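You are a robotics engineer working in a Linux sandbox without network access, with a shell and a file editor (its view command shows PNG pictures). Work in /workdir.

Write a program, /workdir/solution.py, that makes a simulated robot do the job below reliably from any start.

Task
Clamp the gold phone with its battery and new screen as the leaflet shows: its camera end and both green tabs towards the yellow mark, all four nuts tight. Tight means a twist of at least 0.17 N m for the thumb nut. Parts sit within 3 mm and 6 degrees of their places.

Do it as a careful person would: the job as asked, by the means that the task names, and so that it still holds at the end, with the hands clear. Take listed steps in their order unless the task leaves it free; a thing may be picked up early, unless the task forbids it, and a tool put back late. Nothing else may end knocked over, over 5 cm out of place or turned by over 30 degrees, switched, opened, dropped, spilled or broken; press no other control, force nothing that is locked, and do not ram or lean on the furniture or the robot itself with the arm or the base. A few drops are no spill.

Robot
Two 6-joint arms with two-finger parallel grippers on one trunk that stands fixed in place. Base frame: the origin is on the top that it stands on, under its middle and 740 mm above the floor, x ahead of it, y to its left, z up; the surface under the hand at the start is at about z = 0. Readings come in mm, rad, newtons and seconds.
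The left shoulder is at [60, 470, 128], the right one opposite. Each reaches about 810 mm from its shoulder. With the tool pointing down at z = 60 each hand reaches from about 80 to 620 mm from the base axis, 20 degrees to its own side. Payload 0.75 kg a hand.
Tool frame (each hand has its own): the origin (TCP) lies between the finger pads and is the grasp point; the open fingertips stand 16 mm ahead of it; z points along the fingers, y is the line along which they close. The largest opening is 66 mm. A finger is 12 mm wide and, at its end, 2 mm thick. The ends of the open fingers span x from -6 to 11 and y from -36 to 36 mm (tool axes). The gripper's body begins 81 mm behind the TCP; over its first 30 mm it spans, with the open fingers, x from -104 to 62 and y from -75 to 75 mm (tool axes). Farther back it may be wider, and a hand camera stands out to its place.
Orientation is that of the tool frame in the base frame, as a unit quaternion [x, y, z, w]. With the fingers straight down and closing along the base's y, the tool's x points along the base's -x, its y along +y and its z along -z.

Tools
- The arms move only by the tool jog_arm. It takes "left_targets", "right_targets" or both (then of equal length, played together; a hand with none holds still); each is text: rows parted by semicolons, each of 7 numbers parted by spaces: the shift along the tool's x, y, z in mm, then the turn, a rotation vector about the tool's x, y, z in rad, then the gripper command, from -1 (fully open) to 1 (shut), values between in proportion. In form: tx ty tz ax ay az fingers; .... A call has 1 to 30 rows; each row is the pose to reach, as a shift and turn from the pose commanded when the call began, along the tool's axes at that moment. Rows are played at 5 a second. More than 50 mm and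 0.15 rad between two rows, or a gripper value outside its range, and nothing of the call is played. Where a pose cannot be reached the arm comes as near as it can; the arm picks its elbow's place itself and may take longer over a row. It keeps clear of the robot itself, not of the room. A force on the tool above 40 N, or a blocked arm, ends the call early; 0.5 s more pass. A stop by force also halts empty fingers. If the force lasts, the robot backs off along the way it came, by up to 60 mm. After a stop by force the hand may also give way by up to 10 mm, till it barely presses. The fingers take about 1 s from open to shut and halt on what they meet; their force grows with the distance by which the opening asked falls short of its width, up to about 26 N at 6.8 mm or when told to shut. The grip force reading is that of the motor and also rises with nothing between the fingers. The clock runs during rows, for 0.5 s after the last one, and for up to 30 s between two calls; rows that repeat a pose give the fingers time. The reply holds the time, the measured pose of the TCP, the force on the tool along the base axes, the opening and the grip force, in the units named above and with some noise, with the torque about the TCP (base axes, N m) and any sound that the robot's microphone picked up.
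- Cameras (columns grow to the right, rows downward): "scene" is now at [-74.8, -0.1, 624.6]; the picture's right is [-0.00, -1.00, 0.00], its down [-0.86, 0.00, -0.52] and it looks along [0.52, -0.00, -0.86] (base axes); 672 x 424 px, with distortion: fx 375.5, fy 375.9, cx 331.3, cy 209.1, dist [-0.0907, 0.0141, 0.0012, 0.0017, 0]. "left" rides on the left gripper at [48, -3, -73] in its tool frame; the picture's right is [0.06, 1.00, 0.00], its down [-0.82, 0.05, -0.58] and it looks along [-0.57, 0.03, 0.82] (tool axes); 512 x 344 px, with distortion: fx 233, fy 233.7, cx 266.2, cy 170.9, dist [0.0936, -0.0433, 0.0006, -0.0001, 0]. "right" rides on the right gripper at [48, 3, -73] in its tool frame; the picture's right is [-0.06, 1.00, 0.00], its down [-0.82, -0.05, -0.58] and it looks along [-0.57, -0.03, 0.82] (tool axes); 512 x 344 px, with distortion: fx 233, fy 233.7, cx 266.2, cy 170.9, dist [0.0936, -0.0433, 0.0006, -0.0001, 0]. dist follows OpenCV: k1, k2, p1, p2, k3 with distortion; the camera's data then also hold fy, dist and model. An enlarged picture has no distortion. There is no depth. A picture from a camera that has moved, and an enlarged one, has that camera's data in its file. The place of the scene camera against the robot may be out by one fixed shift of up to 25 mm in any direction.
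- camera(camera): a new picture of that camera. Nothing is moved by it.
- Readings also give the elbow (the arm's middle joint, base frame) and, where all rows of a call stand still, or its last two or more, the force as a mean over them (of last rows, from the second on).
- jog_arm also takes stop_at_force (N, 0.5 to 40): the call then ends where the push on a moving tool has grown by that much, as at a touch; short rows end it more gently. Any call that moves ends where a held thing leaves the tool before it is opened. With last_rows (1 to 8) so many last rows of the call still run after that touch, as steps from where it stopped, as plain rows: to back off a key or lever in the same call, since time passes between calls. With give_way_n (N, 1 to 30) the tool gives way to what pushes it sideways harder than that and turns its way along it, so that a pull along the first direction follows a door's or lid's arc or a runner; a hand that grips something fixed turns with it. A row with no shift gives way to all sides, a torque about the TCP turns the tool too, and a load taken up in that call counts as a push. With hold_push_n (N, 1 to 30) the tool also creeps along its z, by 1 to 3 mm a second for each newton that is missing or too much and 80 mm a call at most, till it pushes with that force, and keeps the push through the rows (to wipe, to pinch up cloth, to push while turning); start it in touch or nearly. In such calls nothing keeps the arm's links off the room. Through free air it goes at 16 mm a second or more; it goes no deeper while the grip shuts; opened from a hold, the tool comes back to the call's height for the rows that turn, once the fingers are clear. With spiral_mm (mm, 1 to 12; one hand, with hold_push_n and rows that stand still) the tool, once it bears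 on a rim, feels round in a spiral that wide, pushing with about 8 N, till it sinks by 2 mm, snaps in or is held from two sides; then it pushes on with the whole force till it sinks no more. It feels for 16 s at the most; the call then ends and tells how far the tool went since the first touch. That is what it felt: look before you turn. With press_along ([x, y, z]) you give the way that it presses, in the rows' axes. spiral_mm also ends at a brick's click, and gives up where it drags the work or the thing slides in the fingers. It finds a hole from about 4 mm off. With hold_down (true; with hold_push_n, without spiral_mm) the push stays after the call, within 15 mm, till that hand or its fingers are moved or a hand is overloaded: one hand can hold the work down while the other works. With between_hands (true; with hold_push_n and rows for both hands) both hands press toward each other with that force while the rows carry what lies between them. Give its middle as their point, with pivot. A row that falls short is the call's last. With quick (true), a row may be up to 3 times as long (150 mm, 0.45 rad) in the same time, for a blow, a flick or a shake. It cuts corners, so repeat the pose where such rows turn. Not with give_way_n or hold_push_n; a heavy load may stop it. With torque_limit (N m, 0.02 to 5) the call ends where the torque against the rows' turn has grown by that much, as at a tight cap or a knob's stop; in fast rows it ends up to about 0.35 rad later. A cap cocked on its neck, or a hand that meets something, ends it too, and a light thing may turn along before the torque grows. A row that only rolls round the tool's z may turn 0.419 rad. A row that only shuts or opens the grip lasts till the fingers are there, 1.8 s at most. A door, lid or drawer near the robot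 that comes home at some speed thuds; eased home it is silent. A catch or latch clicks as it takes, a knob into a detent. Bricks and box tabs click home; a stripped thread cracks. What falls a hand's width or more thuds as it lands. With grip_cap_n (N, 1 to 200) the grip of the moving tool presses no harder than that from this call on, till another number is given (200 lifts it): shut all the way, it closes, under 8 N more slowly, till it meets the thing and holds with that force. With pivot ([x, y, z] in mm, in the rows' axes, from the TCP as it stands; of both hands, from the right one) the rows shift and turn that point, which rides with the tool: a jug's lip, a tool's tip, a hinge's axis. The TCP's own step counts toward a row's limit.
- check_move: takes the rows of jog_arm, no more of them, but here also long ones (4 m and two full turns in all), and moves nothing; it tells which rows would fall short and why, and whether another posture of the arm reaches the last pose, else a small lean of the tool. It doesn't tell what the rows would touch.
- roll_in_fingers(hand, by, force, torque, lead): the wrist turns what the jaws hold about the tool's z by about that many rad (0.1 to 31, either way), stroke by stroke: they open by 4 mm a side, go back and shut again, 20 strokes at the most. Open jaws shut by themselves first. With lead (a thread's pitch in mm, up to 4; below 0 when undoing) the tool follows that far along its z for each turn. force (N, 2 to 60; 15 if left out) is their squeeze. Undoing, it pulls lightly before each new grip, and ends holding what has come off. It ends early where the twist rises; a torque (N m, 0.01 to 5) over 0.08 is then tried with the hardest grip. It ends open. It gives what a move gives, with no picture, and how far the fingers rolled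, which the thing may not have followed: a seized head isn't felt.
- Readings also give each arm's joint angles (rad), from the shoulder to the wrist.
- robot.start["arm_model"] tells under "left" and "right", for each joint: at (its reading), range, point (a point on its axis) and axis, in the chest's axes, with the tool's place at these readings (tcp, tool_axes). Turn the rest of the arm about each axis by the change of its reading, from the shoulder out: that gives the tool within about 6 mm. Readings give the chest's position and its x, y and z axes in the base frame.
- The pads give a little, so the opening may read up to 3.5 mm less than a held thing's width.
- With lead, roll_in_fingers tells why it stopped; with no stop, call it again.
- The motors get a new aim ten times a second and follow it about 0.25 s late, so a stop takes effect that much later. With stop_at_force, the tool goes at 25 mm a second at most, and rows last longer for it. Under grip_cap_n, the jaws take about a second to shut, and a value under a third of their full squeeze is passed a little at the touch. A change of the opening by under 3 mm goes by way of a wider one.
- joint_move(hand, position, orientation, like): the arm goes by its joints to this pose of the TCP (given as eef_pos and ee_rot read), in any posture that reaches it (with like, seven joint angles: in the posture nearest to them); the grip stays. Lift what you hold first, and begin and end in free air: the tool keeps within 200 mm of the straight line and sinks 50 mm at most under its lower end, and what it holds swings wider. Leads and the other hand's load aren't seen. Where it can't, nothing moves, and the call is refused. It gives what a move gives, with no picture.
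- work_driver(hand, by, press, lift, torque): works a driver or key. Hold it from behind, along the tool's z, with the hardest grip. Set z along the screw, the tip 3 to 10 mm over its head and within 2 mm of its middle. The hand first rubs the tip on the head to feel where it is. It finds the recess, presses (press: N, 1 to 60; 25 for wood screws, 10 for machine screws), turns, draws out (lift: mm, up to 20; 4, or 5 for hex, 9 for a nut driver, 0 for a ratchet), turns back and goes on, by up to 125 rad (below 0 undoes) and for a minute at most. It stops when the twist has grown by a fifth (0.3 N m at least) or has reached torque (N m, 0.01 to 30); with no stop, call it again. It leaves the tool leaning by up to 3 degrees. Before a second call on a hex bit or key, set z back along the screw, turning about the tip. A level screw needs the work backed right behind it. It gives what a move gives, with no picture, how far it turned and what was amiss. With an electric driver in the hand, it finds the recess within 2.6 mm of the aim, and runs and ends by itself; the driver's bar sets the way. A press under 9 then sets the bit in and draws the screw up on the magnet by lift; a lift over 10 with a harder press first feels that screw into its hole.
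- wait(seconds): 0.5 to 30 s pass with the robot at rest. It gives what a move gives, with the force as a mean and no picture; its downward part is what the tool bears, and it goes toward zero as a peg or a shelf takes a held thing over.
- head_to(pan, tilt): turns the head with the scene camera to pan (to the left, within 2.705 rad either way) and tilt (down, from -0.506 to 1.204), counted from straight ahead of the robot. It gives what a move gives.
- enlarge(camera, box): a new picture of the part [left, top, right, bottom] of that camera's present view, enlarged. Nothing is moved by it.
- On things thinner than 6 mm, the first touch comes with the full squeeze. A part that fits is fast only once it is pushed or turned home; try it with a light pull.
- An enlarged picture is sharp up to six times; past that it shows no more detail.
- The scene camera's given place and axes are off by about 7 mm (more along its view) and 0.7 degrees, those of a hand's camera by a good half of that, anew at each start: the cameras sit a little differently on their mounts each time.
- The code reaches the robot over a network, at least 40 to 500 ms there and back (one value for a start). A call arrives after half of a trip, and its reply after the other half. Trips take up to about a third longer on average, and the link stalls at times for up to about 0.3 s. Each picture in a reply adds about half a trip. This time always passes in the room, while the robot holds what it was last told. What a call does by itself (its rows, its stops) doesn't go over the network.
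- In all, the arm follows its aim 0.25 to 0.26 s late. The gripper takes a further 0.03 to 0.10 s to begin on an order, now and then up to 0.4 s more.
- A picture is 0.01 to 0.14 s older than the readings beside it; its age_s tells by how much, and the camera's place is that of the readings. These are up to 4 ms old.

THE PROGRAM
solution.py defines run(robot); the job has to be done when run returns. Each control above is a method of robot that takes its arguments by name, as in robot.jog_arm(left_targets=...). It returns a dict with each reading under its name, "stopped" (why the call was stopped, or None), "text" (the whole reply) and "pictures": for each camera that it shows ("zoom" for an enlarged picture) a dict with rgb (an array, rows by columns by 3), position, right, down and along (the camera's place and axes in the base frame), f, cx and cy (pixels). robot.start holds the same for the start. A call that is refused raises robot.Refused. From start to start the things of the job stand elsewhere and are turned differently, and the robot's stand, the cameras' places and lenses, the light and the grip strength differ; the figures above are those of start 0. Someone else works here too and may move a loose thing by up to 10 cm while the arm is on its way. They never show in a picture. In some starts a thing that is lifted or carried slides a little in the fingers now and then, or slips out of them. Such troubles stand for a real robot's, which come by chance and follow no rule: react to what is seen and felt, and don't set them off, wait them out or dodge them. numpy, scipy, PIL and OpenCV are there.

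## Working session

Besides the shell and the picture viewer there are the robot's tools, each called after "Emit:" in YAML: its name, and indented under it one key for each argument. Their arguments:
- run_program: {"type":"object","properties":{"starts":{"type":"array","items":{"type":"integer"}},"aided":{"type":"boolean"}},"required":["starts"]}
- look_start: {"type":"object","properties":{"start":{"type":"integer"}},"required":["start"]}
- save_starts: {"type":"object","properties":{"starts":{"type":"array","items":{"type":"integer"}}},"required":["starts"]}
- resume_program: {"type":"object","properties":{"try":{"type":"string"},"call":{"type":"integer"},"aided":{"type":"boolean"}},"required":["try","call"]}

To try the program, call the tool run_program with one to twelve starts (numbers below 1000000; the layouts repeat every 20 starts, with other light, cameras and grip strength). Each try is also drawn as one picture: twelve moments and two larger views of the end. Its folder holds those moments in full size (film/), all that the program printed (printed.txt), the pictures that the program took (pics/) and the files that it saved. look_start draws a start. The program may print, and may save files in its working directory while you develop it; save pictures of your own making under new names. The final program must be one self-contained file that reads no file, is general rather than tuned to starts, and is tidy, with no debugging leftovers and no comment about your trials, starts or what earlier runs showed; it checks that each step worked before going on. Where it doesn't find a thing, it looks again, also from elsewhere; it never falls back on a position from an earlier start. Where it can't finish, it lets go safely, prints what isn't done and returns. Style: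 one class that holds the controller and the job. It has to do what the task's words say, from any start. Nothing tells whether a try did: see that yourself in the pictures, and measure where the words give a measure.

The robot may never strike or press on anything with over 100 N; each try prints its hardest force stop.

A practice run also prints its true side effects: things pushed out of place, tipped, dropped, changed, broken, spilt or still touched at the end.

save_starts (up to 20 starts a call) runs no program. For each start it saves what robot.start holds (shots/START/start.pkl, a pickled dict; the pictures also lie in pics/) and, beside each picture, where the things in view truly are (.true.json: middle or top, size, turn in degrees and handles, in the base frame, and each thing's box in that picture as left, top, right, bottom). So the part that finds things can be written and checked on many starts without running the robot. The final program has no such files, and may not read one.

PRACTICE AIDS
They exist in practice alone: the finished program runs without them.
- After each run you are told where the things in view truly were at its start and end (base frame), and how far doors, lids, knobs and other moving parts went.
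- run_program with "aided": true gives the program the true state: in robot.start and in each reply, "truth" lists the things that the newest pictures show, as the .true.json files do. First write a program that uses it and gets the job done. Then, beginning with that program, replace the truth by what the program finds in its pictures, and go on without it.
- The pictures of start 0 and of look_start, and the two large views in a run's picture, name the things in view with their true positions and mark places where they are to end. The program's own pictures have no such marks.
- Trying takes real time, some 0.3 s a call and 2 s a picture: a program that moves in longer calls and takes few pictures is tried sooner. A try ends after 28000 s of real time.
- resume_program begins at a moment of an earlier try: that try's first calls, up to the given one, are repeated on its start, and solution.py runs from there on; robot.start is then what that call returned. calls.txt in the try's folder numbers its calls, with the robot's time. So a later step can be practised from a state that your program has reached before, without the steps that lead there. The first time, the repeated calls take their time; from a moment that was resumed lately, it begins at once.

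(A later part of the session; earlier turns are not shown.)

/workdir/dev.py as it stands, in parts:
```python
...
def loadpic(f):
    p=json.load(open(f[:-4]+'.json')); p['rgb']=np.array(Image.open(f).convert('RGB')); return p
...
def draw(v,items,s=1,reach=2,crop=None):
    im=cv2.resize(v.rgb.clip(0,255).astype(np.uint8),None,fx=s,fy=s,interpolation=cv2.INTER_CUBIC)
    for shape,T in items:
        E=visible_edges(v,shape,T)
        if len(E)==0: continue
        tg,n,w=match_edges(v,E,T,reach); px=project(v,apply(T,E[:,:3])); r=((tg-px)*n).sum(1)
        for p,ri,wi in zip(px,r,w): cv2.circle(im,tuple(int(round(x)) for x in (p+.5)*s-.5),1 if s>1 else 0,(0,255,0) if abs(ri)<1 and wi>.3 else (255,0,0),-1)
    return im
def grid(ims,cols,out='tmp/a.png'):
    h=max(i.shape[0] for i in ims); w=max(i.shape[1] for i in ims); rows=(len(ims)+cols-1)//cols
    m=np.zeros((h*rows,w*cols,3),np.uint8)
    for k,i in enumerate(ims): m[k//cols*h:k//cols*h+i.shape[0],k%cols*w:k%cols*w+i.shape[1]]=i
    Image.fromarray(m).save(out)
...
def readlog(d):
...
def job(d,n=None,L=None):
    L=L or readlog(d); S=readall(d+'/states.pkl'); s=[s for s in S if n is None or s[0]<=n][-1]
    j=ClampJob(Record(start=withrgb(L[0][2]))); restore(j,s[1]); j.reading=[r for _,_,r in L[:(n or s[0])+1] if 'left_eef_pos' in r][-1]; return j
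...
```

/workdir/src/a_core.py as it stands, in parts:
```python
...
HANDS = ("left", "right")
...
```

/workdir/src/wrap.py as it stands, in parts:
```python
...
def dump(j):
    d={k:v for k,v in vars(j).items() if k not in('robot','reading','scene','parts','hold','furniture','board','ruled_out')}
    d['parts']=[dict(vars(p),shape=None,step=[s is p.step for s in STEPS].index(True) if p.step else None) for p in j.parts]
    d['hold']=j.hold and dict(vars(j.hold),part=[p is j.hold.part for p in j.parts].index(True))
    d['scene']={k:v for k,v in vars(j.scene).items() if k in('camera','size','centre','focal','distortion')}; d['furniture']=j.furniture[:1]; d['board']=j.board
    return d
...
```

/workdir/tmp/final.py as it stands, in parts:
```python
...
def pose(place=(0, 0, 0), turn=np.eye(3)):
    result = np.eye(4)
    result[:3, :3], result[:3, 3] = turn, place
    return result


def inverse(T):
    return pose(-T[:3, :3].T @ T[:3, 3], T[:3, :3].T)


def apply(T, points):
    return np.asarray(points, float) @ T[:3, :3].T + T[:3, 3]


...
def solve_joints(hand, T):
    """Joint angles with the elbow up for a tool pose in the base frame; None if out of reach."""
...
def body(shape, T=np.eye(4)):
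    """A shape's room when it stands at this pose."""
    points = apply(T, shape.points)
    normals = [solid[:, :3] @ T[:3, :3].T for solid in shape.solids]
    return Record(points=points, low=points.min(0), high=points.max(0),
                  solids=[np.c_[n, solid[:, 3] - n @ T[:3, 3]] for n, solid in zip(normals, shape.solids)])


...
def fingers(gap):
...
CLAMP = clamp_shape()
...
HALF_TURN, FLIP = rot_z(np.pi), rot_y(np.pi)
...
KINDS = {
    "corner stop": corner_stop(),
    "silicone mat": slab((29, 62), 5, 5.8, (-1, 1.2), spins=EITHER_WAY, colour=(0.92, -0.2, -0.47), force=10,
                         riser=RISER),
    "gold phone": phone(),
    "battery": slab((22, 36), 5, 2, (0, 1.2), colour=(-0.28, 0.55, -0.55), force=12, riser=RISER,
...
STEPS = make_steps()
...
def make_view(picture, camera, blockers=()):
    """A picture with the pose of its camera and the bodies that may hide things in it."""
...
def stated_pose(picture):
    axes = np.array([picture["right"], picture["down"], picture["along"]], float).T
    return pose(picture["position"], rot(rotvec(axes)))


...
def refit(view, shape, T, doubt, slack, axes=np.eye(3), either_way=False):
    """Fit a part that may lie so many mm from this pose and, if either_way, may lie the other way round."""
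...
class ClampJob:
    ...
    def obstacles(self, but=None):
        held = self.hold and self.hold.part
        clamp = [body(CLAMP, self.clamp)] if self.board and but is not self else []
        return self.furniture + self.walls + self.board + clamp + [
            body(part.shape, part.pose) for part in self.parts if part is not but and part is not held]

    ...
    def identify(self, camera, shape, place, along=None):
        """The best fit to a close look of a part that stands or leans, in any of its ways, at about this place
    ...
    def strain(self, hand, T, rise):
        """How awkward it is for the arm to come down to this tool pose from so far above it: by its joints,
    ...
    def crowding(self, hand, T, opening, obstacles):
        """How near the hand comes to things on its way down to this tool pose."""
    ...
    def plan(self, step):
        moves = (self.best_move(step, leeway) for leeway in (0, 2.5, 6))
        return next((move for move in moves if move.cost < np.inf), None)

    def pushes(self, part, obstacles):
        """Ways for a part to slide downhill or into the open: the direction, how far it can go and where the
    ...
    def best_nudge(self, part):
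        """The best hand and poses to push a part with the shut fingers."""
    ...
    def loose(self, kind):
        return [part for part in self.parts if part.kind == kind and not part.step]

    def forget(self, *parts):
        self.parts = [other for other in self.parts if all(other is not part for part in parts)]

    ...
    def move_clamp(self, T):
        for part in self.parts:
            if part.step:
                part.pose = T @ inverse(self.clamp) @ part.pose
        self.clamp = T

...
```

View /workdir/tmp/a.png

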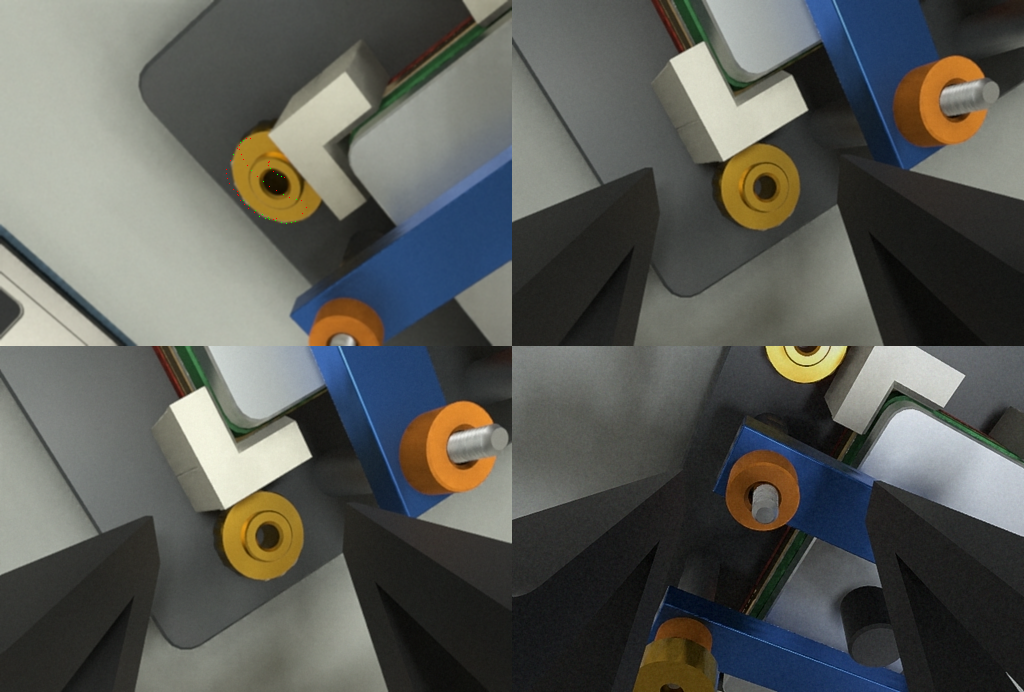

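```bash
cd /workdir && cat src/d_pictures.py | sed -n 1,260p
```

```text
# ---------------------------------------------------------------- pictures

def make_view(picture, camera, blockers=()):
    """A picture with the pose of its camera and the bodies that may hide things in it."""
    smooth = cv2.GaussianBlur(picture["rgb"].astype(np.float32), (0, 0), 0.7)
    return Record(rgb=smooth, image=np.sqrt(smooth + 8), camera=camera, blockers=list(blockers), slopes={},
                  size=np.array(smooth.shape[1::-1]), centre=np.array([picture["cx"], picture["cy"]]),
                  focal=np.array([picture["f"], picture.get("fy", picture["f"])]),
                  distortion=np.array(picture.get("dist", np.zeros(5)), float))


def stated_pose(picture):
    axes = np.array([picture["right"], picture["down"], picture["along"]], float).T
    return pose(picture["position"], rot(rotvec(axes)))


def project(view, points):
    """Pixels of points in the work frame; what lies behind the camera goes far outside."""
    local = apply(inverse(view.camera), points)
    depth = np.maximum(local[..., 2], 1.0)
    x, y = local[..., 0] / depth, local[..., 1] / depth
    k1, k2, p1, p2 = view.distortion[:4]
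    r2 = np.minimum(x * x + y * y, 2.2)
    gain = 1 + k1 * r2 + k2 * r2 * r2
    pixels = np.stack([x * gain + 2 * p1 * x * y + p2 * (r2 + 2 * x * x),
                       y * gain + p1 * (r2 + 2 * y * y) + 2 * p2 * x * y], -1) * view.focal + view.centre
    return np.where(local[..., 2:] > 10, pixels, -1e4)


def ray_hit(view, pixel, height):
    """Where the ray of a pixel meets a level plane (lens distortion left out)."""
    ray = view.camera[:3, :3] @ np.r_[(pixel - view.centre) / view.focal, 1]
    return view.camera[:3, 3] + ray * (height - view.camera[2, 3]) / ray[2]


def magnification(view, point):
    """Pixels to a millimetre at this point."""
    return view.focal[0] / max(apply(inverse(view.camera), point)[2], 20)


def inside(view, pixels, border=3):
    return ((pixels > border) & (pixels < view.size - 1 - border)).all(-1)


def sample(image, pixels):
    pixels = pixels.astype(np.float32)
    return cv2.remap(image, pixels[..., 0], pixels[..., 1], cv2.INTER_LINEAR, borderMode=cv2.BORDER_REPLICATE)


def hidden(points, eye, bodies, grow):
    """Which points have one of the bodies, grown by so much, between them and the eye."""
    result = np.zeros(len(points), bool)
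    middle = points.sum(0) / max(len(points), 1)
    way, spread = unit(eye - middle), np.linalg.norm(points - middle, axis=1).max(initial=0)
    for other in bodies:
        offset = (other.low + other.high) / 2 - middle
        apart = np.linalg.norm(offset - way * max(offset @ way, 0)) - np.linalg.norm(other.high - other.low) / 2
        for solid in other.solids if apart < spread + 1 else ():
            enter, leave = passage(points, eye - points, solid, grow)
            result |= np.maximum(enter, 0) < np.minimum(leave, 1)
    return result


def in_sight(view, shape, T, points):
    """Which of these points of a shape the view shows."""
    eye, placed = view.camera[:3, 3], apply(T, points)
    own = Record(solids=shape.solids, low=shape.points.min(0), high=shape.points.max(0))
    return (inside(view, project(view, placed)) & ~hidden(points, apply(inverse(T), eye), [own], -0.5)
            & ~hidden(placed, eye, view.blockers, 0.7))


def visible_edges(view, shape, T):
    """The shape's edge samples that the view shows, with its round walls' outlines added."""
    eye = apply(inverse(T), view.camera[:3, 3])
    edges = shape.edges
    toward = unit(eye - edges[:, :3])
    facing = np.maximum((toward * edges[:, 6:9]).sum(1), (toward * edges[:, 9:12]).sum(1))
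    edges = [edges[facing > 0.1]]
    for x, y, radius, z0, z1 in shape.tubes:
        dx, dy = eye[:2] - (x, y)
        for side in (1, -1) if np.hypot(dx, dy) > 1.5 * radius else ():
            normal = rot_z(np.arctan2(dy, dx) + side * np.arccos(radius / np.hypot(dx, dy)))[:, 0]
            foot = radius * normal + (x, y, 0)
            edges.append(line(foot + UP * (z0 + 1), foot + UP * (z1 - 1), normal, normal, 2))
    edges = np.vstack(edges)
    return edges[in_sight(view, shape, T, edges[:, :3])]


def outline_normals(view, edges, T):
    pixels = project(view, apply(T, edges[:, :3]))
    along = unit(project(view, apply(T, edges[:, :3] + 0.3 * edges[:, 3:6])) - pixels)
    outward = project(view, apply(T, edges[:, :3] + 0.3 * edges[:, 9:12])) - pixels
    normals = np.c_[along[:, 1], -along[:, 0]]
    return pixels, normals * np.where((outward * normals).sum(1) < 0, -1, 1)[:, None]


def edge_strength(change, polarity):
    return np.where(polarity * change.sum(-1) > 0, 0, np.linalg.norm(change, axis=-1))


def match_edges(view, edges, T, reach):
    """For each sample the nearest clear edge within reach pixels: its place, normal and weight."""
    pixels, normals = outline_normals(view, edges, T)
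    steps = np.arange(-reach - 1.5, reach + 1.6, 0.5)
    across = pixels[:, None] + steps[None, :, None] * normals[:, None]
    along = (normals[:, ::-1] * (1, -1))[:, None]
    profile = np.mean([sample(view.image, across + k * along) for k in (-1.5, -0.5, 0.5, 1.5)], axis=0)
    strength, steps = edge_strength(profile[:, 2:] - profile[:, :-2], edges[:, 12:]), steps[1:-1]
    middle = strength[:, 1:-1]
    peaks = (middle >= strength[:, 2:]) & (middle > strength[:, :-2])
    merit = peaks * np.minimum(middle, 1.2) * np.exp(-0.75 * (steps[1:-1] / reach) ** 2)
    best, rows = merit.argmax(1) + 1, np.arange(len(edges))
    a, b, c = (strength[rows, best + k] for k in (-1, 0, 1))
    offset = steps[best] + np.clip(0.25 * (a - c) / np.minimum(a - 2 * b + c, -1e-6), -0.5, 0.5)
    weight = np.clip((b - 0.12) / 0.25, 0, 1) * (merit.max(1) > 0)
    return pixels + offset[:, None] * normals, normals, weight


def spot_evidence(view, shape, T):
    """From 1 if the shape's marks show where this pose has them to -1 if they don't; 0 if unseen."""
    votes = []
    for mark, plain, up, colour in shape.spots:
        points = np.array([mark, plain], float)
        facing = up * unit(apply(inverse(T), view.camera[:3, 3]) - mark)[2] > 0.2
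        if facing and in_sight(view, shape, T, points).all():
            patch = apply(T, points[:, None] + block((-1.2, 0, 1.2), (-1.2, 0, 1.2), [0]))
            marked, unmarked = (sample(view.image, project(view, patch)) @ colour).max(1)
            votes.append(np.clip(marked - unmarked - 1, -1, 1))
    return np.mean(votes or 0)


def fit_shape(views, shape, T, reaches, slack, prior=None, axes=np.eye(3)):
    """Refine a pose on the pictures' edges, sought within these reaches (pixels) in turn. slack:
    how far it may lie from the prior, along and about the axes. The score is the share of edges found."""
    prior = T if prior is None else prior
    stiffness = np.diag(1 / np.square(slack))
    for reach in reaches:
        seen = [(view, visible_edges(view, shape, T)) for view in views]
        seen = [(view, edges) for view, edges in seen if len(edges) >= 12]
        if not seen:
            return Record(pose=T, score=0.0, merit=0.0, count=0.0, information=stiffness)
        matches = [match_edges(view, edges, T, reach) for view, edges in seen]
        targets, normals, weight = (np.concatenate(column) for column in zip(*matches))
        for _ in range(3):
            trials = [T] + [displaced(T, nudge * 1e-3, axes) for nudge in np.eye(6)]
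            pixels = np.hstack([project(view, np.array([apply(trial, edges[:, :3]) for trial in trials]))
                                for view, edges in seen])
            miss = ((targets - pixels[0]) * normals).sum(1)
            jacobian = ((pixels[1:] - pixels[0]) * normals).sum(2).T / 1e-3
            trusted = 0.3 * jacobian.T * weight / (1 + (miss / (0.35 * reach)) ** 2) ** 2
            step = np.linalg.solve(trusted @ jacobian + stiffness,
                                   trusted @ miss + stiffness @ deviation(T, prior, axes))
            T = displaced(T, step, axes)
    found = weight * np.exp(-((miss - jacobian @ step) / (0.5 * reaches[-1])) ** 2)
    return Record(pose=T, score=found.mean(), count=found.sum(), information=trusted @ jacobian,
                  merit=found.mean() + 0.2 * spot_evidence(views[0], shape, T))


def search_shape(view, shape, poses, radius, blur, keep):
    """Slide each trial pose over the picture by up to radius pixels; return the best few."""
    if blur not in view.slopes:
        soft = cv2.GaussianBlur(view.image, (0, 0), blur) * (blur / 8)
        view.slopes[blur] = [cv2.Sobel(soft, -1, *order) for order in ((1, 0), (0, 1))]
    grid = np.linspace(-radius, radius, 2 * int(radius / blur / 1.2) + 3)
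    shifts = np.array([shift for shift in product(grid, grid) if np.hypot(*shift) <= radius * 1.1])
    results = []
    for T in poses:
        edges = visible_edges(view, shape, T)
        if len(edges) < 12:
            continue
        edges = edges[np.linspace(0, len(edges) - 1, min(len(edges), 110)).astype(int)]
        pixels, normals = outline_normals(view, edges, T)
        slid = pixels + shifts[:, None]
        change = sum(sample(slope, slid) * normals[:, [k]] for k, slope in enumerate(view.slopes[blur]))
        merit = (np.tanh(edge_strength(change, edges[:, 12]) / 0.9) * inside(view, slid)).mean(1)
        anchor = apply(T, edges[:, :3].mean(0))
        pixel = project(view, anchor)
        move = ray_hit(view, pixel + shifts[merit.argmax()], anchor[2]) - ray_hit(view, pixel, anchor[2])
        results.append((merit.max(), pose(move) @ T))
    return [T for _, T in sorted(results, key=lambda result: -result[0])[:keep]]


def polish(view, shape, best, reaches, slack, axes):
    """Fit again from beside, before and behind, since a fit can lock on to a neighbouring edge."""
    size = 7 / magnification(view, apply(best.pose, shape.middle))
    depth = unit(apply(best.pose, shape.middle) - view.camera[:3, 3]) * min(2 * max(slack[:3]), 3 * size)
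    nudges = [np.zeros(3), depth, -depth] + [turn[:, 0] * size for turn in turns(4)]
    while best.score < 0.85:
        again = max((fit_shape([view], shape, pose(nudge) @ best.pose, reaches, slack, best.pose, axes)
                     for nudge in nudges), key=lambda fit: fit.merit)
        if again.merit < best.merit + 0.02:
            break
        best = again
    return best


def locate(view, shape, poses, radius, blur, slack, keep=4, axes=np.eye(3)):
    """The best fit that a search from these trial poses leads to."""
    reaches = [reach for reach in (12, 8, 5, 3) if reach <= 3 * blur] + [2, 2]
    best = Record(pose=poses[0], score=0.0, merit=0.0, count=0.0)
    for T in search_shape(view, shape, poses, radius, blur, keep):
        best = max(best, fit_shape([view], shape, T, reaches, slack, axes=axes), key=lambda fit: fit.merit)
    while True:
        again = fit_shape([view], shape, best.pose, reaches[:1] + reaches, slack, axes=axes)
        if again.merit < best.merit + 0.02:
            return best
        best = again


def refit(view, shape, T, doubt, slack, axes=np.eye(3), either_way=False):
    """Fit a part that may lie so many mm from this pose and, if either_way, may lie the other way round."""
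    scale = magnification(view, apply(T, shape.middle))
    reaches = (max(3 * scale // 2, 4), 4, 3, 2, 2)
    axis = axes[:, np.argmax(slack[3:])] * max(slack[3:])
    trials = [displaced(T, np.r_[axes[:, 2] * slack[2] * depth, axis * k])
              for depth, k in product((0, -1.6, 1.6), np.linspace(-1.5, 1.5, 7))]
    close = fit_shape([view], shape, T, reaches, slack, axes=axes)
    found = locate(view, shape, trials, doubt * scale, max(2, scale), slack, 6, axes)
    fit = polish(view, shape, found if found.score > close.score + 0.04 else close, reaches[1:], slack, axes)
    fit = fit if fit.count > 0.8 * close.count else close
    if either_way and fit.merit < 0.9:
        twin = refit(view, shape, fit.pose @ shape.twin, 4, slack, axes)
        return twin if twin.merit > fit.merit + (0.04 if shape.round else 0.12) else fit
    return fit


def peaks(response, places, spacing, count):
    """The places of a map's highest values, with the values, at least spacing apart."""
    response, result = response.copy(), []
    for _ in range(count):
        best = np.unravel_index(response.argmax(), response.shape)
        result.append((places[best], response[best]))
        response[np.linalg.norm(places - places[best], axis=-1) < spacing] = -np.inf
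    return result


def colour_features(rgb, grey):
    """Red against green, blue against green and brightness, as logarithms against this grey."""
    red, green, blue = np.moveaxis(np.log((rgb + 10) / (grey + 10)), -1, 0)
    return np.stack([red - green, blue - green, (red + green + blue) / 3], -1)


def likeness(features, colour):
    """From 0 to 1: how much more the pixels look like this colour than like the board, table or clamp."""
    own, *others = (np.square((features - c) / (0.14, 0.16, 0.22)).sum(-1)
                    for c in (colour, (0, 0, 0), TABLE_BLUE, (0, 0.07, -0.56)))
    return (np.exp(-own / 10) * (1 + np.tanh((np.min(others, axis=0) - own) / 2)) / 2).astype(np.float32)


def silhouettes(view, bodies):
    mask = np.zeros(view.rgb.shape[:2], np.uint8)
    for other in bodies:
        pixels = project(view, other.points)
        pixels = pixels[pixels[:, 0] > -1e4]
        if len(pixels):
            cv2.fillConvexPoly(mask, cv2.convexHull(pixels.round().astype(np.int32)), 1)
    return mask


def colour_share(view, grey, shape, T):
```

```bash
cd /workdir && cat > tmp/r1.py <<'E'
from dev import *
d='runs/033_start129'; L=readlog(d); j=job(d,596,L)
c='runs/032_start129/pics/'
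j.move_clamp(np.eye(4)); loose=j.loose('thumb nut'); j.forget(loose[0])
sh=KINDS['thumb nut']
def camera(name):
    # the same start has the same arm and camera errors: recover the joints from the stated camera pose
    p=loadpic(c+name+'.png'); hand='right'
    n=[k for k,(a,b,r) in enumerate(L) if 'right' in r.get('pictures',{}) and k>5][0]
    rd=[r for _,_,r in L[:n+1] if 'left_eef_pos' in r][-1]
    T=pose(rd['right_eef_pos'],Rotation.from_quat(rd['right_ee_rot']).as_matrix()); M=inverse(T)@stated_pose(L[n][2]['pictures']['right'])
    q=solve_joints(hand,stated_pose(p)@inverse(M)); tool=j.tool(hand,q)
    return p,tool,tool@j.mount[hand]
ims=[]
for name in ('833_zoom','880_zoom','926_zoom','973_zoom','982_zoom','983_zoom'):
    p,tool,cam=camera(name)
    z=make_view(p,cam,j.obstacles()+[body(fingers(36 if name>'98' else 66),tool)])
    j.look=lambda *a,**k:z
    f,_=j.identify('right',sh,np.array([55,-60,22.]))
    T=pose((53,-62,34),FLIP); g=refit(z,sh,T,8,sh.slack)
    print(name,'ident %.2f'%f.merit,apply(f.pose,sh.middle),f.pose[:3,2],'| flipped %.2f'%g.score,apply(g.pose,sh.middle),g.pose[:3,2])
    ims.append(draw(z,[(sh,f.pose),(CLAMP,np.eye(4))]+[(x.shape,x.pose) for x in j.parts if x.kind=='corner stop'])[:,40:466])
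grid(ims,3)
pickle.dump(g.pose,open('tmp/nut129.pkl','wb'))
E
python3 -m tmp.r1
```

```text
833_zoom ident 0.70 [ 56.47 -61.31  26.66] [ 0.  0. -1.] | flipped 0.79 [ 55.05 -61.91  29.61] [-0. -0. -1.]
880_zoom ident 0.68 [ 56.57 -61.17  26.67] [ 0.  0. -1.] | flipped 0.79 [ 55.21 -61.64  29.41] [-0.  0. -1.]
926_zoom ident 0.73 [ 56.5  -61.19  26.64] [ 0.  0. -1.] | flipped 0.81 [ 55.03 -61.75  29.62] [-0. -0. -1.]
973_zoom ident 0.70 [ 56.46 -61.22  26.64] [ 0.  0. -1.] | flipped 0.79 [ 55.18 -61.68  29.26] [-0.01 -0.   -1.  ]
982_zoom ident 0.66 [ 56.88 -61.92  26.71] [-0.  0. -1.] | flipped 0.73 [ 56.57 -62.18  27.44] [ 0.05  0.   -1.  ]
983_zoom ident 0.67 [ 56.87 -61.92  26.71] [-0.  0. -1.] | flipped 0.75 [ 56.83 -61.98  26.75] [ 0.02  0.05 -1.  ]
```

View /workdir/tmp/a.png

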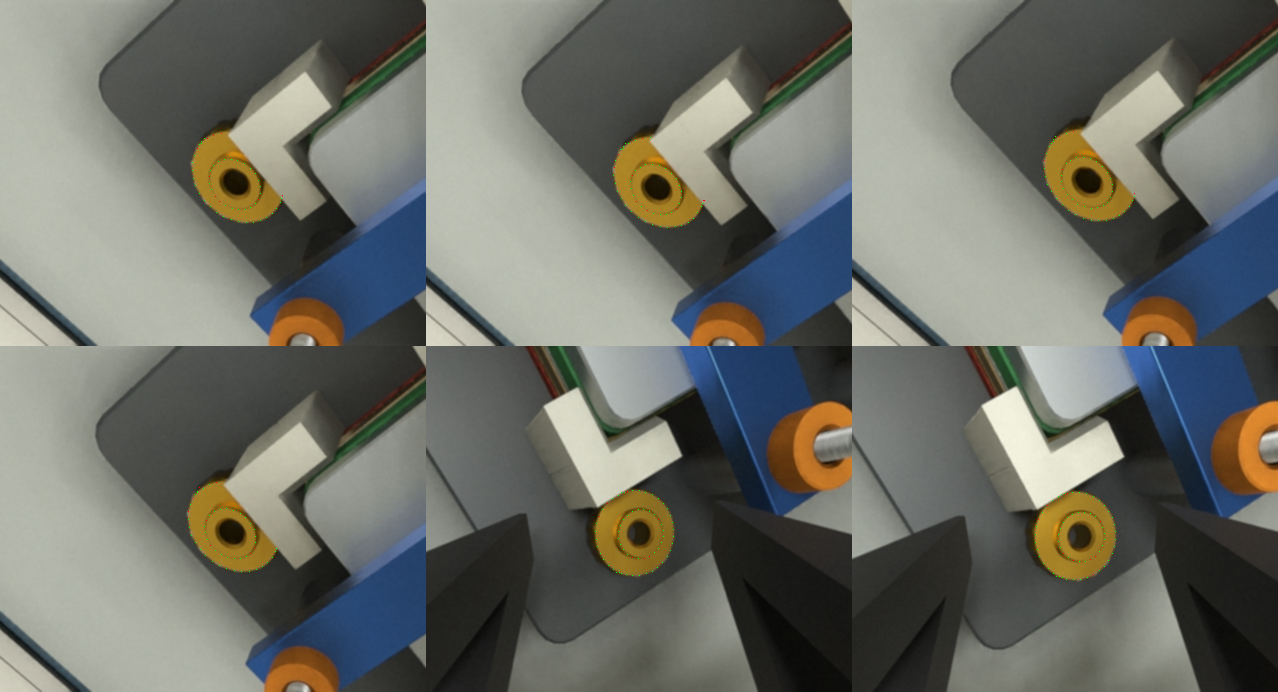

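```bash
cd /workdir && cat > tmp/r2.py <<'E'
from dev import *
d='runs/033_start129'; L=readlog(d); j=job(d,596,L)
j.move_clamp(np.eye(4)); loose=j.loose('thumb nut'); nut=loose[0]; sh=nut.shape
nut.pose=pose((56.7,-61.6,33.8),FLIP)
t=time.time(); m=j.plan(STEPS[18]); print(m and (m.cost,m.hand,m.leeway,m.goal is None),time.time()-t)
ob=j.obstacles(nut)
for hand in HANDS:
    res=[]
    for gi,g in enumerate(sh.grips):
        for si,s in enumerate(sh.spins):
            T=nut.pose@s@g.pose; st=j.strain(hand,T,25)
            if st<np.inf:
                res.append((st,j.crowding(hand,T,31,ob),T[:3,2].round(2),T[:3,1].round(2),g.pose[2,2]))
    ok=[r for r in res if r[1]<np.inf]
    print(hand,len(res),len(ok)); 
    for r in sorted(ok,key=lambda r:r[0]+r[1])[:6]: print('  ',r)
t=time.time(); n=j.best_nudge(nut); print(n.cost,time.time()-t,len(list(j.pushes(nut,ob))))
for p in list(j.pushes(nut,ob))[::8]: print(p.place,p.way,p.run,p.behind)
print(sh.landings.__len__())
E
python3 -m tmp.r2; sed -n '/^def fingers/,/^PALM/p;/^def clearance/,/^def /p' src/a_core.py src/b_shapes.py
```

```text
(np.float64(26.321477951917263), 'right', 2.5, False) 14.680676221847534
left 64 0
right 80 0
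2.526715730911916 20.587055206298828 96
[ 62.45 -40.13  21.1 ] [-0.26 -0.97  0.  ] 35 True
[ 56.7  -39.96  21.1 ] [-0. -1.  0.] 35 True
[ 50.95 -40.13  21.1 ] [ 0.26 -0.97  0.  ] 35 True
[ 45.71 -42.57  21.1 ] [ 0.5  -0.87  0.  ] 35 True
[ 41.08 -45.98  21.1 ] [ 0.71 -0.71  0.  ] 35 True
[ 37.5  -50.51  21.1 ] [ 0.87 -0.5   0.  ] 35 True
[ 35.62 -55.95  21.1 ] [ 0.97 -0.26  0.  ] 35 True
[ 34.46 -61.6   21.1 ] [ 1. -0.  0.] 35 True
[ 35.62 -67.25  21.1 ] [0.97 0.26 0.  ] 35 True
[ 37.5  -72.69  21.1 ] [0.87 0.5  0.  ] 35 True
[ 41.08 -77.22  21.1 ] [0.71 0.71 0.  ] 35 True
[ 45.71 -80.63  21.1 ] [0.5  0.87 0.  ] 35 True
15
def clearance(moving, others, enough):
    """The least distance between one body and the others, as far as it is less than enough."""
    least = enough
    for other in others:
        if (moving.low < other.high + least).all() and (other.low < moving.high + least).all():
            for a, b in ((moving, other), (other, moving)):
                near = a.points[((a.points > b.low - enough) & (a.points < b.high + enough)).all(1)]
                for solid in b.solids if len(near) else ():
                    least = min(least, (near @ solid[:, :3].T + solid[:, 3]).max(1).min())
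    return least


def passage(points, ways, solid, grow=0.0):
def fingers(gap):
    lumps, edges = [], []
    for side in (1, -1):
        corner = partial(finger_corner, gap, side)
        lumps.append(np.array([corner(*which) for which in product((0, 1), (0, 1), (0, 68))]))
        root = ((20, 52), (27, 58.5), (29, 65), (22, 97), (-28, 97), (-28, 66), (-22, 52))
        lumps.append(np.array([(x, side * (gap / 2 + y), TIP - h) for x, h in root for y in (4, 2 + 0.39 * h)]))
        edges += line(corner(1, 1, 1), corner(1, 1, 22), (1, 0, 0), (0, side, 0.38), 1, -1)
        edges += line(corner(0, 0, 1), corner(0, 0, 22), (0, -side, 0), (-1, 0, 0.36), 1, -1)
        edges += line(corner(0, 0, 0), corner(1, 0, 0), (0, -side, 0), UP, 1, -1)
    return make_shape(lumps, edges, step=4)


PALM = make_shape([block((-30, 36), (-75, 75), (-111, -72)), block((-38, 38), (-42, 42), (-230, -111)),
```

```bash
cd /workdir && python3 - <<'E'
import glob
d='runs/032_start129'
fs=sorted(glob.glob(d+'/pics/*.png'),key=lambda x:int(x.split('/')[-1].split('_')[0]))
print([f.split('/')[-1][:-4] for f in fs if 'scene' in f][:9])
E
awk '$1<420' runs/032_start129/calls.txt | awk '$4=="joint_move"{printf "%s:%d ", $1,$2}'; python3 -m tmp.v1 runs/032_start129 160 400 9
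```

```text
['000_scene', '005_scene', '057_scene', '144_scene', '262_scene', '278_scene', '319_scene', '798_scene', '845_scene']
1:1 2:3 22:60 39:112 113:249 134:300 158:360 177:407 211:482 219:502 232:528 234:535 264:602 270:617 273:626 404:937 
```

View /workdir/tmp/a.png

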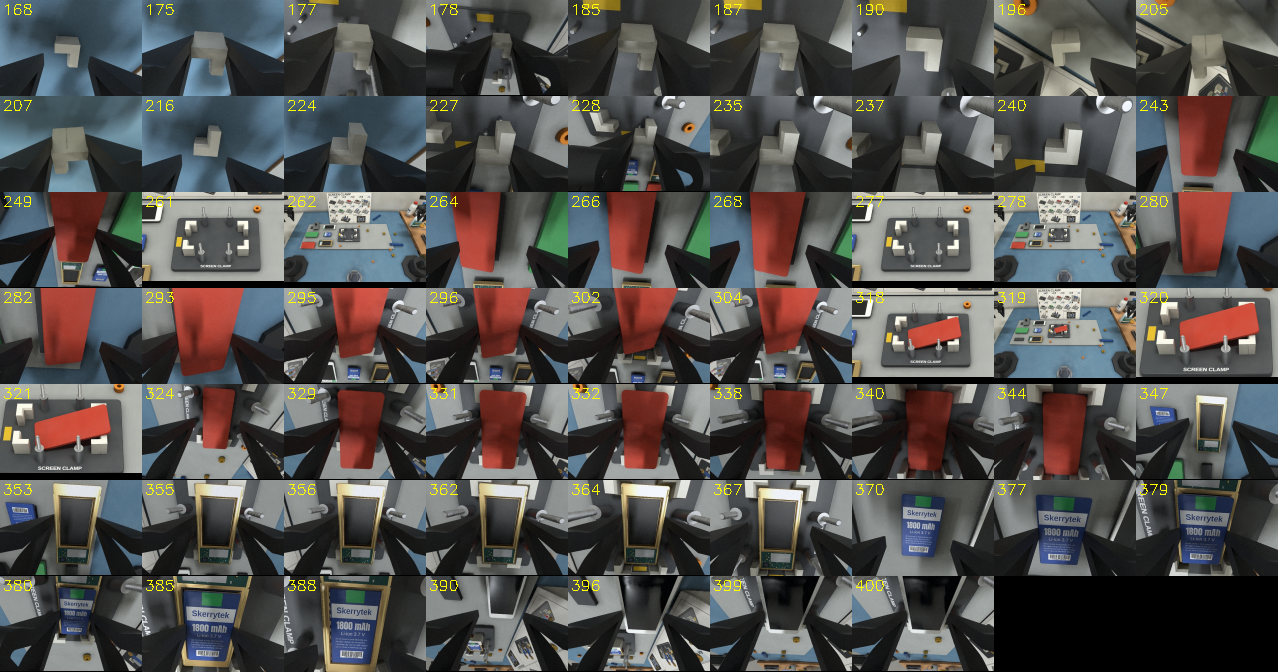

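```bash
cd /workdir && python3 -m tmp.v1 runs/032_start129 243 293 4; sed -n 205,237p runs/032_start129/calls.txt | awk '{printf "%s:%s:%s ", $1,$2,substr($4,1,3)}'; grep -n "RISER\|^BOARD" src/b_shapes.py
```

```text
205:473.2:jog 206:475.2:jog 207:477.1:jog 208:478.9:jog 209:479.2:cam 210:481.9:jog 211:482.9:joi 212:484.1:jog 213:487.2:jog 214:489.2:jog 215:491.4:jog 216:493.4:jog 217:495.8:jog 218:501.6:jog 219:502.6:joi 220:502.9:enl 221:504.6:cam 222:511.1:jog 223:511.4:enl 224:514.4:jog 225:514.8:enl 226:517.9:jog 227:518.2:enl 228:521.1:jog 229:522.9:jog 230:525.4:jog 231:527.7:jog 232:528.8:joi 233:534.9:jog 234:535.9:joi 235:536.2:enl 236:537.8:cam 237:544.1:jog 139:RISER, PLATE_TOP, PIN_TOP, COLLAR_TOP, STUD_TOP = 8.0, 20.0, 31.9, 52.6, 82.7
160:BOARD = make_shape([prism(rectangle(144.6, 413.5), 0, 8)], rim(rectangle(144.6, 413.5), 8, 1, 10, 1), step=10)
```

View /workdir/tmp/a.png

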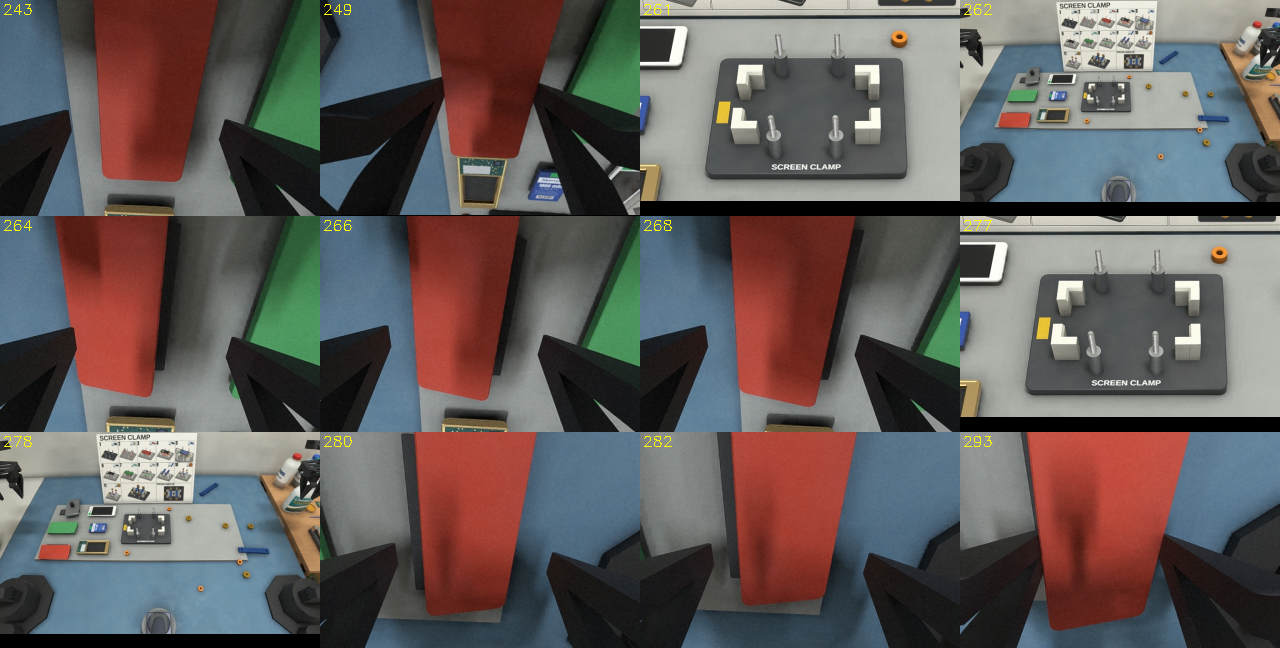

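```bash
cd /workdir && sed -n 237,276p runs/032_start129/calls.txt | awk '{printf "%s:%s:%s ", $1,$2,substr($4,1,3)}'; echo; python3 - <<'E'
c=[l.split() for l in open('runs/032_start129/calls.txt')]
for i in range(270,len(c)-1):
    if c[i][3]=='joint_move' and float(c[i][1])-float(c[i-1][1])<1.6 and c[i+1][3]=='jog_arm' and float(c[i+1][1])-float(c[i][1])<4.5: print(c[i][0],c[i][1],[ (x[3][:3],x[1]) for x in c[i-3:i+3]])
E
grep -h "force on the tool" runs/0[23]*/dev.txt | sed 's/;.*//' | head -20; grep -l "force on the tool" runs/0[23]*/dev.txt
```

```text
237:544.1:jog 238:544.5:enl 239:547.3:jog 240:547.6:enl 241:550.6:jog 242:552.7:jog 243:555.3:jog 244:558.0:jog 245:560.6:jog 246:563.3:jog 247:565.9:jog 248:571.5:jog 249:573.1:jog 250:573.5:enl 251:579.0:jog 252:579.4:cam 253:580.2:cam 254:583.1:jog 255:585.5:jog 256:588.0:jog 257:590.6:jog 258:592.7:jog 259:593.0:cam 260:596.0:jog 261:596.4:cam 262:599.0:jog 263:601.9:jog 264:602.8:joi 265:604.7:jog 266:610.0:jog 267:612.5:jog 268:614.5:jog 269:616.0:jog 270:617.0:joi 271:619.5:jog 272:625.2:jog 273:626.2:joi 274:626.5:enl 275:628.0:cam 276:628.6:enl 
628 1482.2 [('jog', '1475.4'), ('jog', '1479.5'), ('jog', '1481.1'), ('joi', '1482.2'), ('jog', '1486.2'), ('enl', '1486.5')]
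633 1497.2 [('enl', '1486.5'), ('jog', '1489.4'), ('jog', '1496.1'), ('joi', '1497.2'), ('jog', '1501.6'), ('enl', '1502.0')]
694 1650.8 [('jog', '1646.4'), ('jog', '1648.3'), ('jog', '1649.8'), ('joi', '1650.8'), ('jog', '1652.5'), ('enl', '1652.8')]
699 1663.4 [('enl', '1652.8'), ('jog', '1655.7'), ('jog', '1662.3'), ('joi', '1663.4'), ('jog', '1667.6'), ('enl', '1668.0')]
STOPPED 630 stopped in row 6 (right hand): the force on the tool passed its limit at 45 N (the readings are from after the stop)
[631 1406s 47.8m] SETBACK in set_down stopped in row 6 (right hand): the force on the tool passed its limit at 45 N (the readings are from after the stop)
STOPPED 635 stopped in row 6 (right hand): the force on the tool passed its limit at 41 N (the readings are from after the stop)
[636 1414s 48.1m] SETBACK in set_down stopped in row 6 (right hand): the force on the tool passed its limit at 41 N (the readings are from after the stop)
STOPPED 640 stopped in row 6 (right hand): the force on the tool passed its limit at 46 N (the readings are from after the stop)
[641 1421s 48.4m] SETBACK in set_down stopped in row 6 (right hand): the force on the tool passed its limit at 46 N (the readings are from after the stop)
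STOPPED 645 stopped in row 6 (right hand): the force on the tool passed its limit at 45 N (the readings are from after the stop)
[646 1428s 48.7m] SETBACK in set_down stopped in row 6 (right hand): the force on the tool passed its limit at 45 N (the readings are from after the stop)
STOPPED 650 stopped in row 6 (right hand): the force on the tool passed its limit at 40 N (the readings are from after the stop)
[651 1436s 48.9m] SETBACK in set_down stopped in row 6 (right hand): the force on the tool passed its limit at 40 N (the readings are from after the stop)
STOPPED 655 stopped in row 6 (right hand): the force on the tool passed its limit at 47 N (the readings are from after the stop)
[656 1443s 49.2m] SETBACK in set_down stopped in row 6 (right hand): the force on the tool passed its limit at 47 N (the readings are from after the stop)
STOPPED 660 stopped in row 6 (right hand): the force on the tool passed its limit at 46 N (the readings are from after the stop)
[661 1450s 49.5m] SETBACK in set_down stopped in row 6 (right hand): the force on the tool passed its limit at 46 N (the readings are from after the stop)
STOPPED 665 stopped in row 6 (right hand): the force on the tool passed its limit at 55 N (the readings are from after the stop)
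[666 1458s 49.7m] SETBACK in set_down stopped in row 6 (right hand): the force on the tool passed its limit at 55 N (the readings are from after the stop)
STOPPED 670 stopped in row 6 (right hand): the force on the tool passed its limit at 47 N (the readings are from after the stop)
[671 1465s 50.0m] SETBACK in set_down stopped in row 6 (right hand): the force on the tool passed its limit at 47 N (the readings are from after the stop)
STOPPED 675 stopped in row 6 (right hand): the force on the tool passed its limit at 40 N (the readings are from after the stop)
[676 1473s 50.3m] SETBACK in set_down stopped in row 6 (right hand): the force on the tool passed its limit at 40 N (the readings are from after the stop)
runs/020_start0/dev.txt
runs/021_start7/dev.txt
runs/027_start63/dev.txt
runs/027_start71/dev.txt
runs/029_start93/dev.txt
```

```bash
cd /workdir && for f in runs/02[6-9]*/dev.txt runs/03*/dev.txt; do grep -A3 "^STOPPED.*left the tool" $f | grep "fingers 0" | sed "s|^|$(dirname $f | cut -c6-) |"; done | awk '{print $1,$2,$(NF-2),$NF}' | tr '\n' ';'; echo; grep -h -B4 -A2 "^STOPPED.*force on the tool" runs/027_start63/dev.txt runs/027_start71/dev.txt runs/029_start93/dev.txt | cut -c1-170
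```

```text
026_start45 [181 2.4 0.1;026_start45 [195 0.0 0.0;026_start45 [209 0.0 7.7;026_start45 [414 0.0 20.3;026_start45 [427 0.5 0.2;026_start45 [442 0.0 1.6;026_start46 [216 0.0 25.4;026_start48 [182 14.5 0.1;026_start49 [237 0.0 1.3;027_start61 [232 0.0 13.2;027_start65 [217 13.0 0.0;027_start65 [340 4.5 0.2;027_start71 [316 12.4 0.0;028_start80 [516 0.0 21.7;028_start81 [317 0.0 18.4;028_start82 [722 0.0 20.2;028_start82 [725 0.0 4.7;029_start84 [346 0.0 8.9;029_start84 [495 0.0 1.2;029_start87 [593 0.0 0.0;029_start88 [198 0.0 16.6;029_start88 [495 0.0 15.6;030_start100 [351 0.0 14.9;030_start107 [257 18.6 0.0;033_start127 [499 0.0 0.0;033_start127 [515 0.0 0.1;033_start129 [244 0.0 14.9;
[133 299s 6.8m]   sight corner stop score 0.14 n 22 [ 1.7  3.9  0.8 -4.6  0.5  0.6]
[134 299s 6.8m]   ident scene corner stop [ 462. -470.   12.] up 0.01 merit 1.01
[134 299s 6.9m] SURVEY 20
[134 299s 6.9m] PLAN 3 corner stop right cost 8.83 at [ 465. -456.   12.] tilt 90 lean 30 60 [132.  77.   3.]
STOPPED 135 stopped in row 22 (right hand): the force on the tool passed its limit at 40 N (the readings are from after the stop); the commanded pose is now the measured 
[136 310s 7.0m] SETBACK in advance stopped in row 22 (right hand): the force on the tool passed its limit at 40 N (the readings are from after the stop); the commanded po
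[139 316s 7.1m] SURVEY 20
--
STOPPED 145 stopped in row 21 (right hand): the arm was blocked (hand on something outside); the commanded pose is now the measured one
[146 340s 7.5m] SETBACK in advance stopped in row 21 (right hand): the arm was blocked (hand on something outside); the commanded pose is now the measured one
[149 346s 7.6m] SURVEY 20
[149 346s 7.6m] PLAN 3 corner stop right cost 13.83 at [ 465. -456.   12.] tilt 90 lean 30 60 [132.  77.   3.]
STOPPED 150 stopped in row 22 (right hand): the force on the tool passed its limit at 49 N (the readings are from after the stop); the commanded pose is now the measured 
[151 356s 7.7m] SETBACK in advance stopped in row 22 (right hand): the force on the tool passed its limit at 49 N (the readings are from after the stop); the commanded po
[154 362s 7.8m] SURVEY 20
--
STOPPED 155 stopped in row 20 (right hand): the arm was blocked (hand on something outside); the commanded pose is now the measured one
[156 371s 8.0m] SETBACK in advance stopped in row 20 (right hand): the arm was blocked (hand on something outside); the commanded pose is now the measured one
[159 377s 8.1m] SURVEY 20
[159 377s 8.1m] PLAN 3 corner stop right cost 18.83 at [ 465. -456.   12.] tilt 90 lean 30 60 [132.  77.   3.]
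STOPPED 160 stopped in row 22 (right hand): the force on the tool passed its limit at 40 N (the readings are from after the stop); the commanded pose is now the measured 
[161 386s 8.3m] SETBACK in advance stopped in row 22 (right hand): the force on the tool passed its limit at 40 N (the readings are from after the stop); the commanded po
[161 386s 8.3m] GAVE UP the corner stop could not be put on
--
[287 610s 13.3m]   sink False
[289 614s 13.5m]   clamp [-2.7  2.2 -0.3  0.  -0.2 -1.3]
[289 614s 13.5m] SETBACK in settle a pose is out of reach
[290 616s 13.6m]   fingers 0 gap 57.1 force 7.9
STOPPED 291 stopped in row 5 (left hand): the force on the tool passed its limit at 40 N (the readings are from after the stop); the commanded pose is now the measured on
[292 618s 13.6m] SETBACK in set_down stopped in row 5 (left hand): the force on the tool passed its limit at 40 N (the readings are from after the stop); the commanded po
[293 619s 13.6m]   fingers 0 gap 57.4 force 9.1
--
[359 723s 14.5m]   sight cross bar score 0.76 n 60 [ 0.   1.4 -0.9 -0.6 -0.3  0. ]
[359 723s 14.6m] PLAN 11 cross bar right cost 5.8 at [ 267. -369.   -4.] tilt 1 lean 30 30 seat
[361 731s 14.6m]   sight cross bar score 0.55 n 42 [-2.3 -4.8 -3.1 -1.9  0.6 -0.1]
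[362 731s 14.8m]   ident right cross bar [ 257. -392.   -1.] up 0.96 merit 0.4
STOPPED 365 stopped in row 9 (right hand): the force on the tool passed its limit at 41 N (the readings are from after the stop); the commanded pose is now the measured o
[366 749s 15.0m] SETBACK in settle stopped in row 9 (right hand): the force on the tool passed its limit at 41 N (the readings are from after the stop); the commanded pos
[371 755s 15.2m]   ident scene thumb nut [106. -49.   7.] up 1.0 merit 0.91
```

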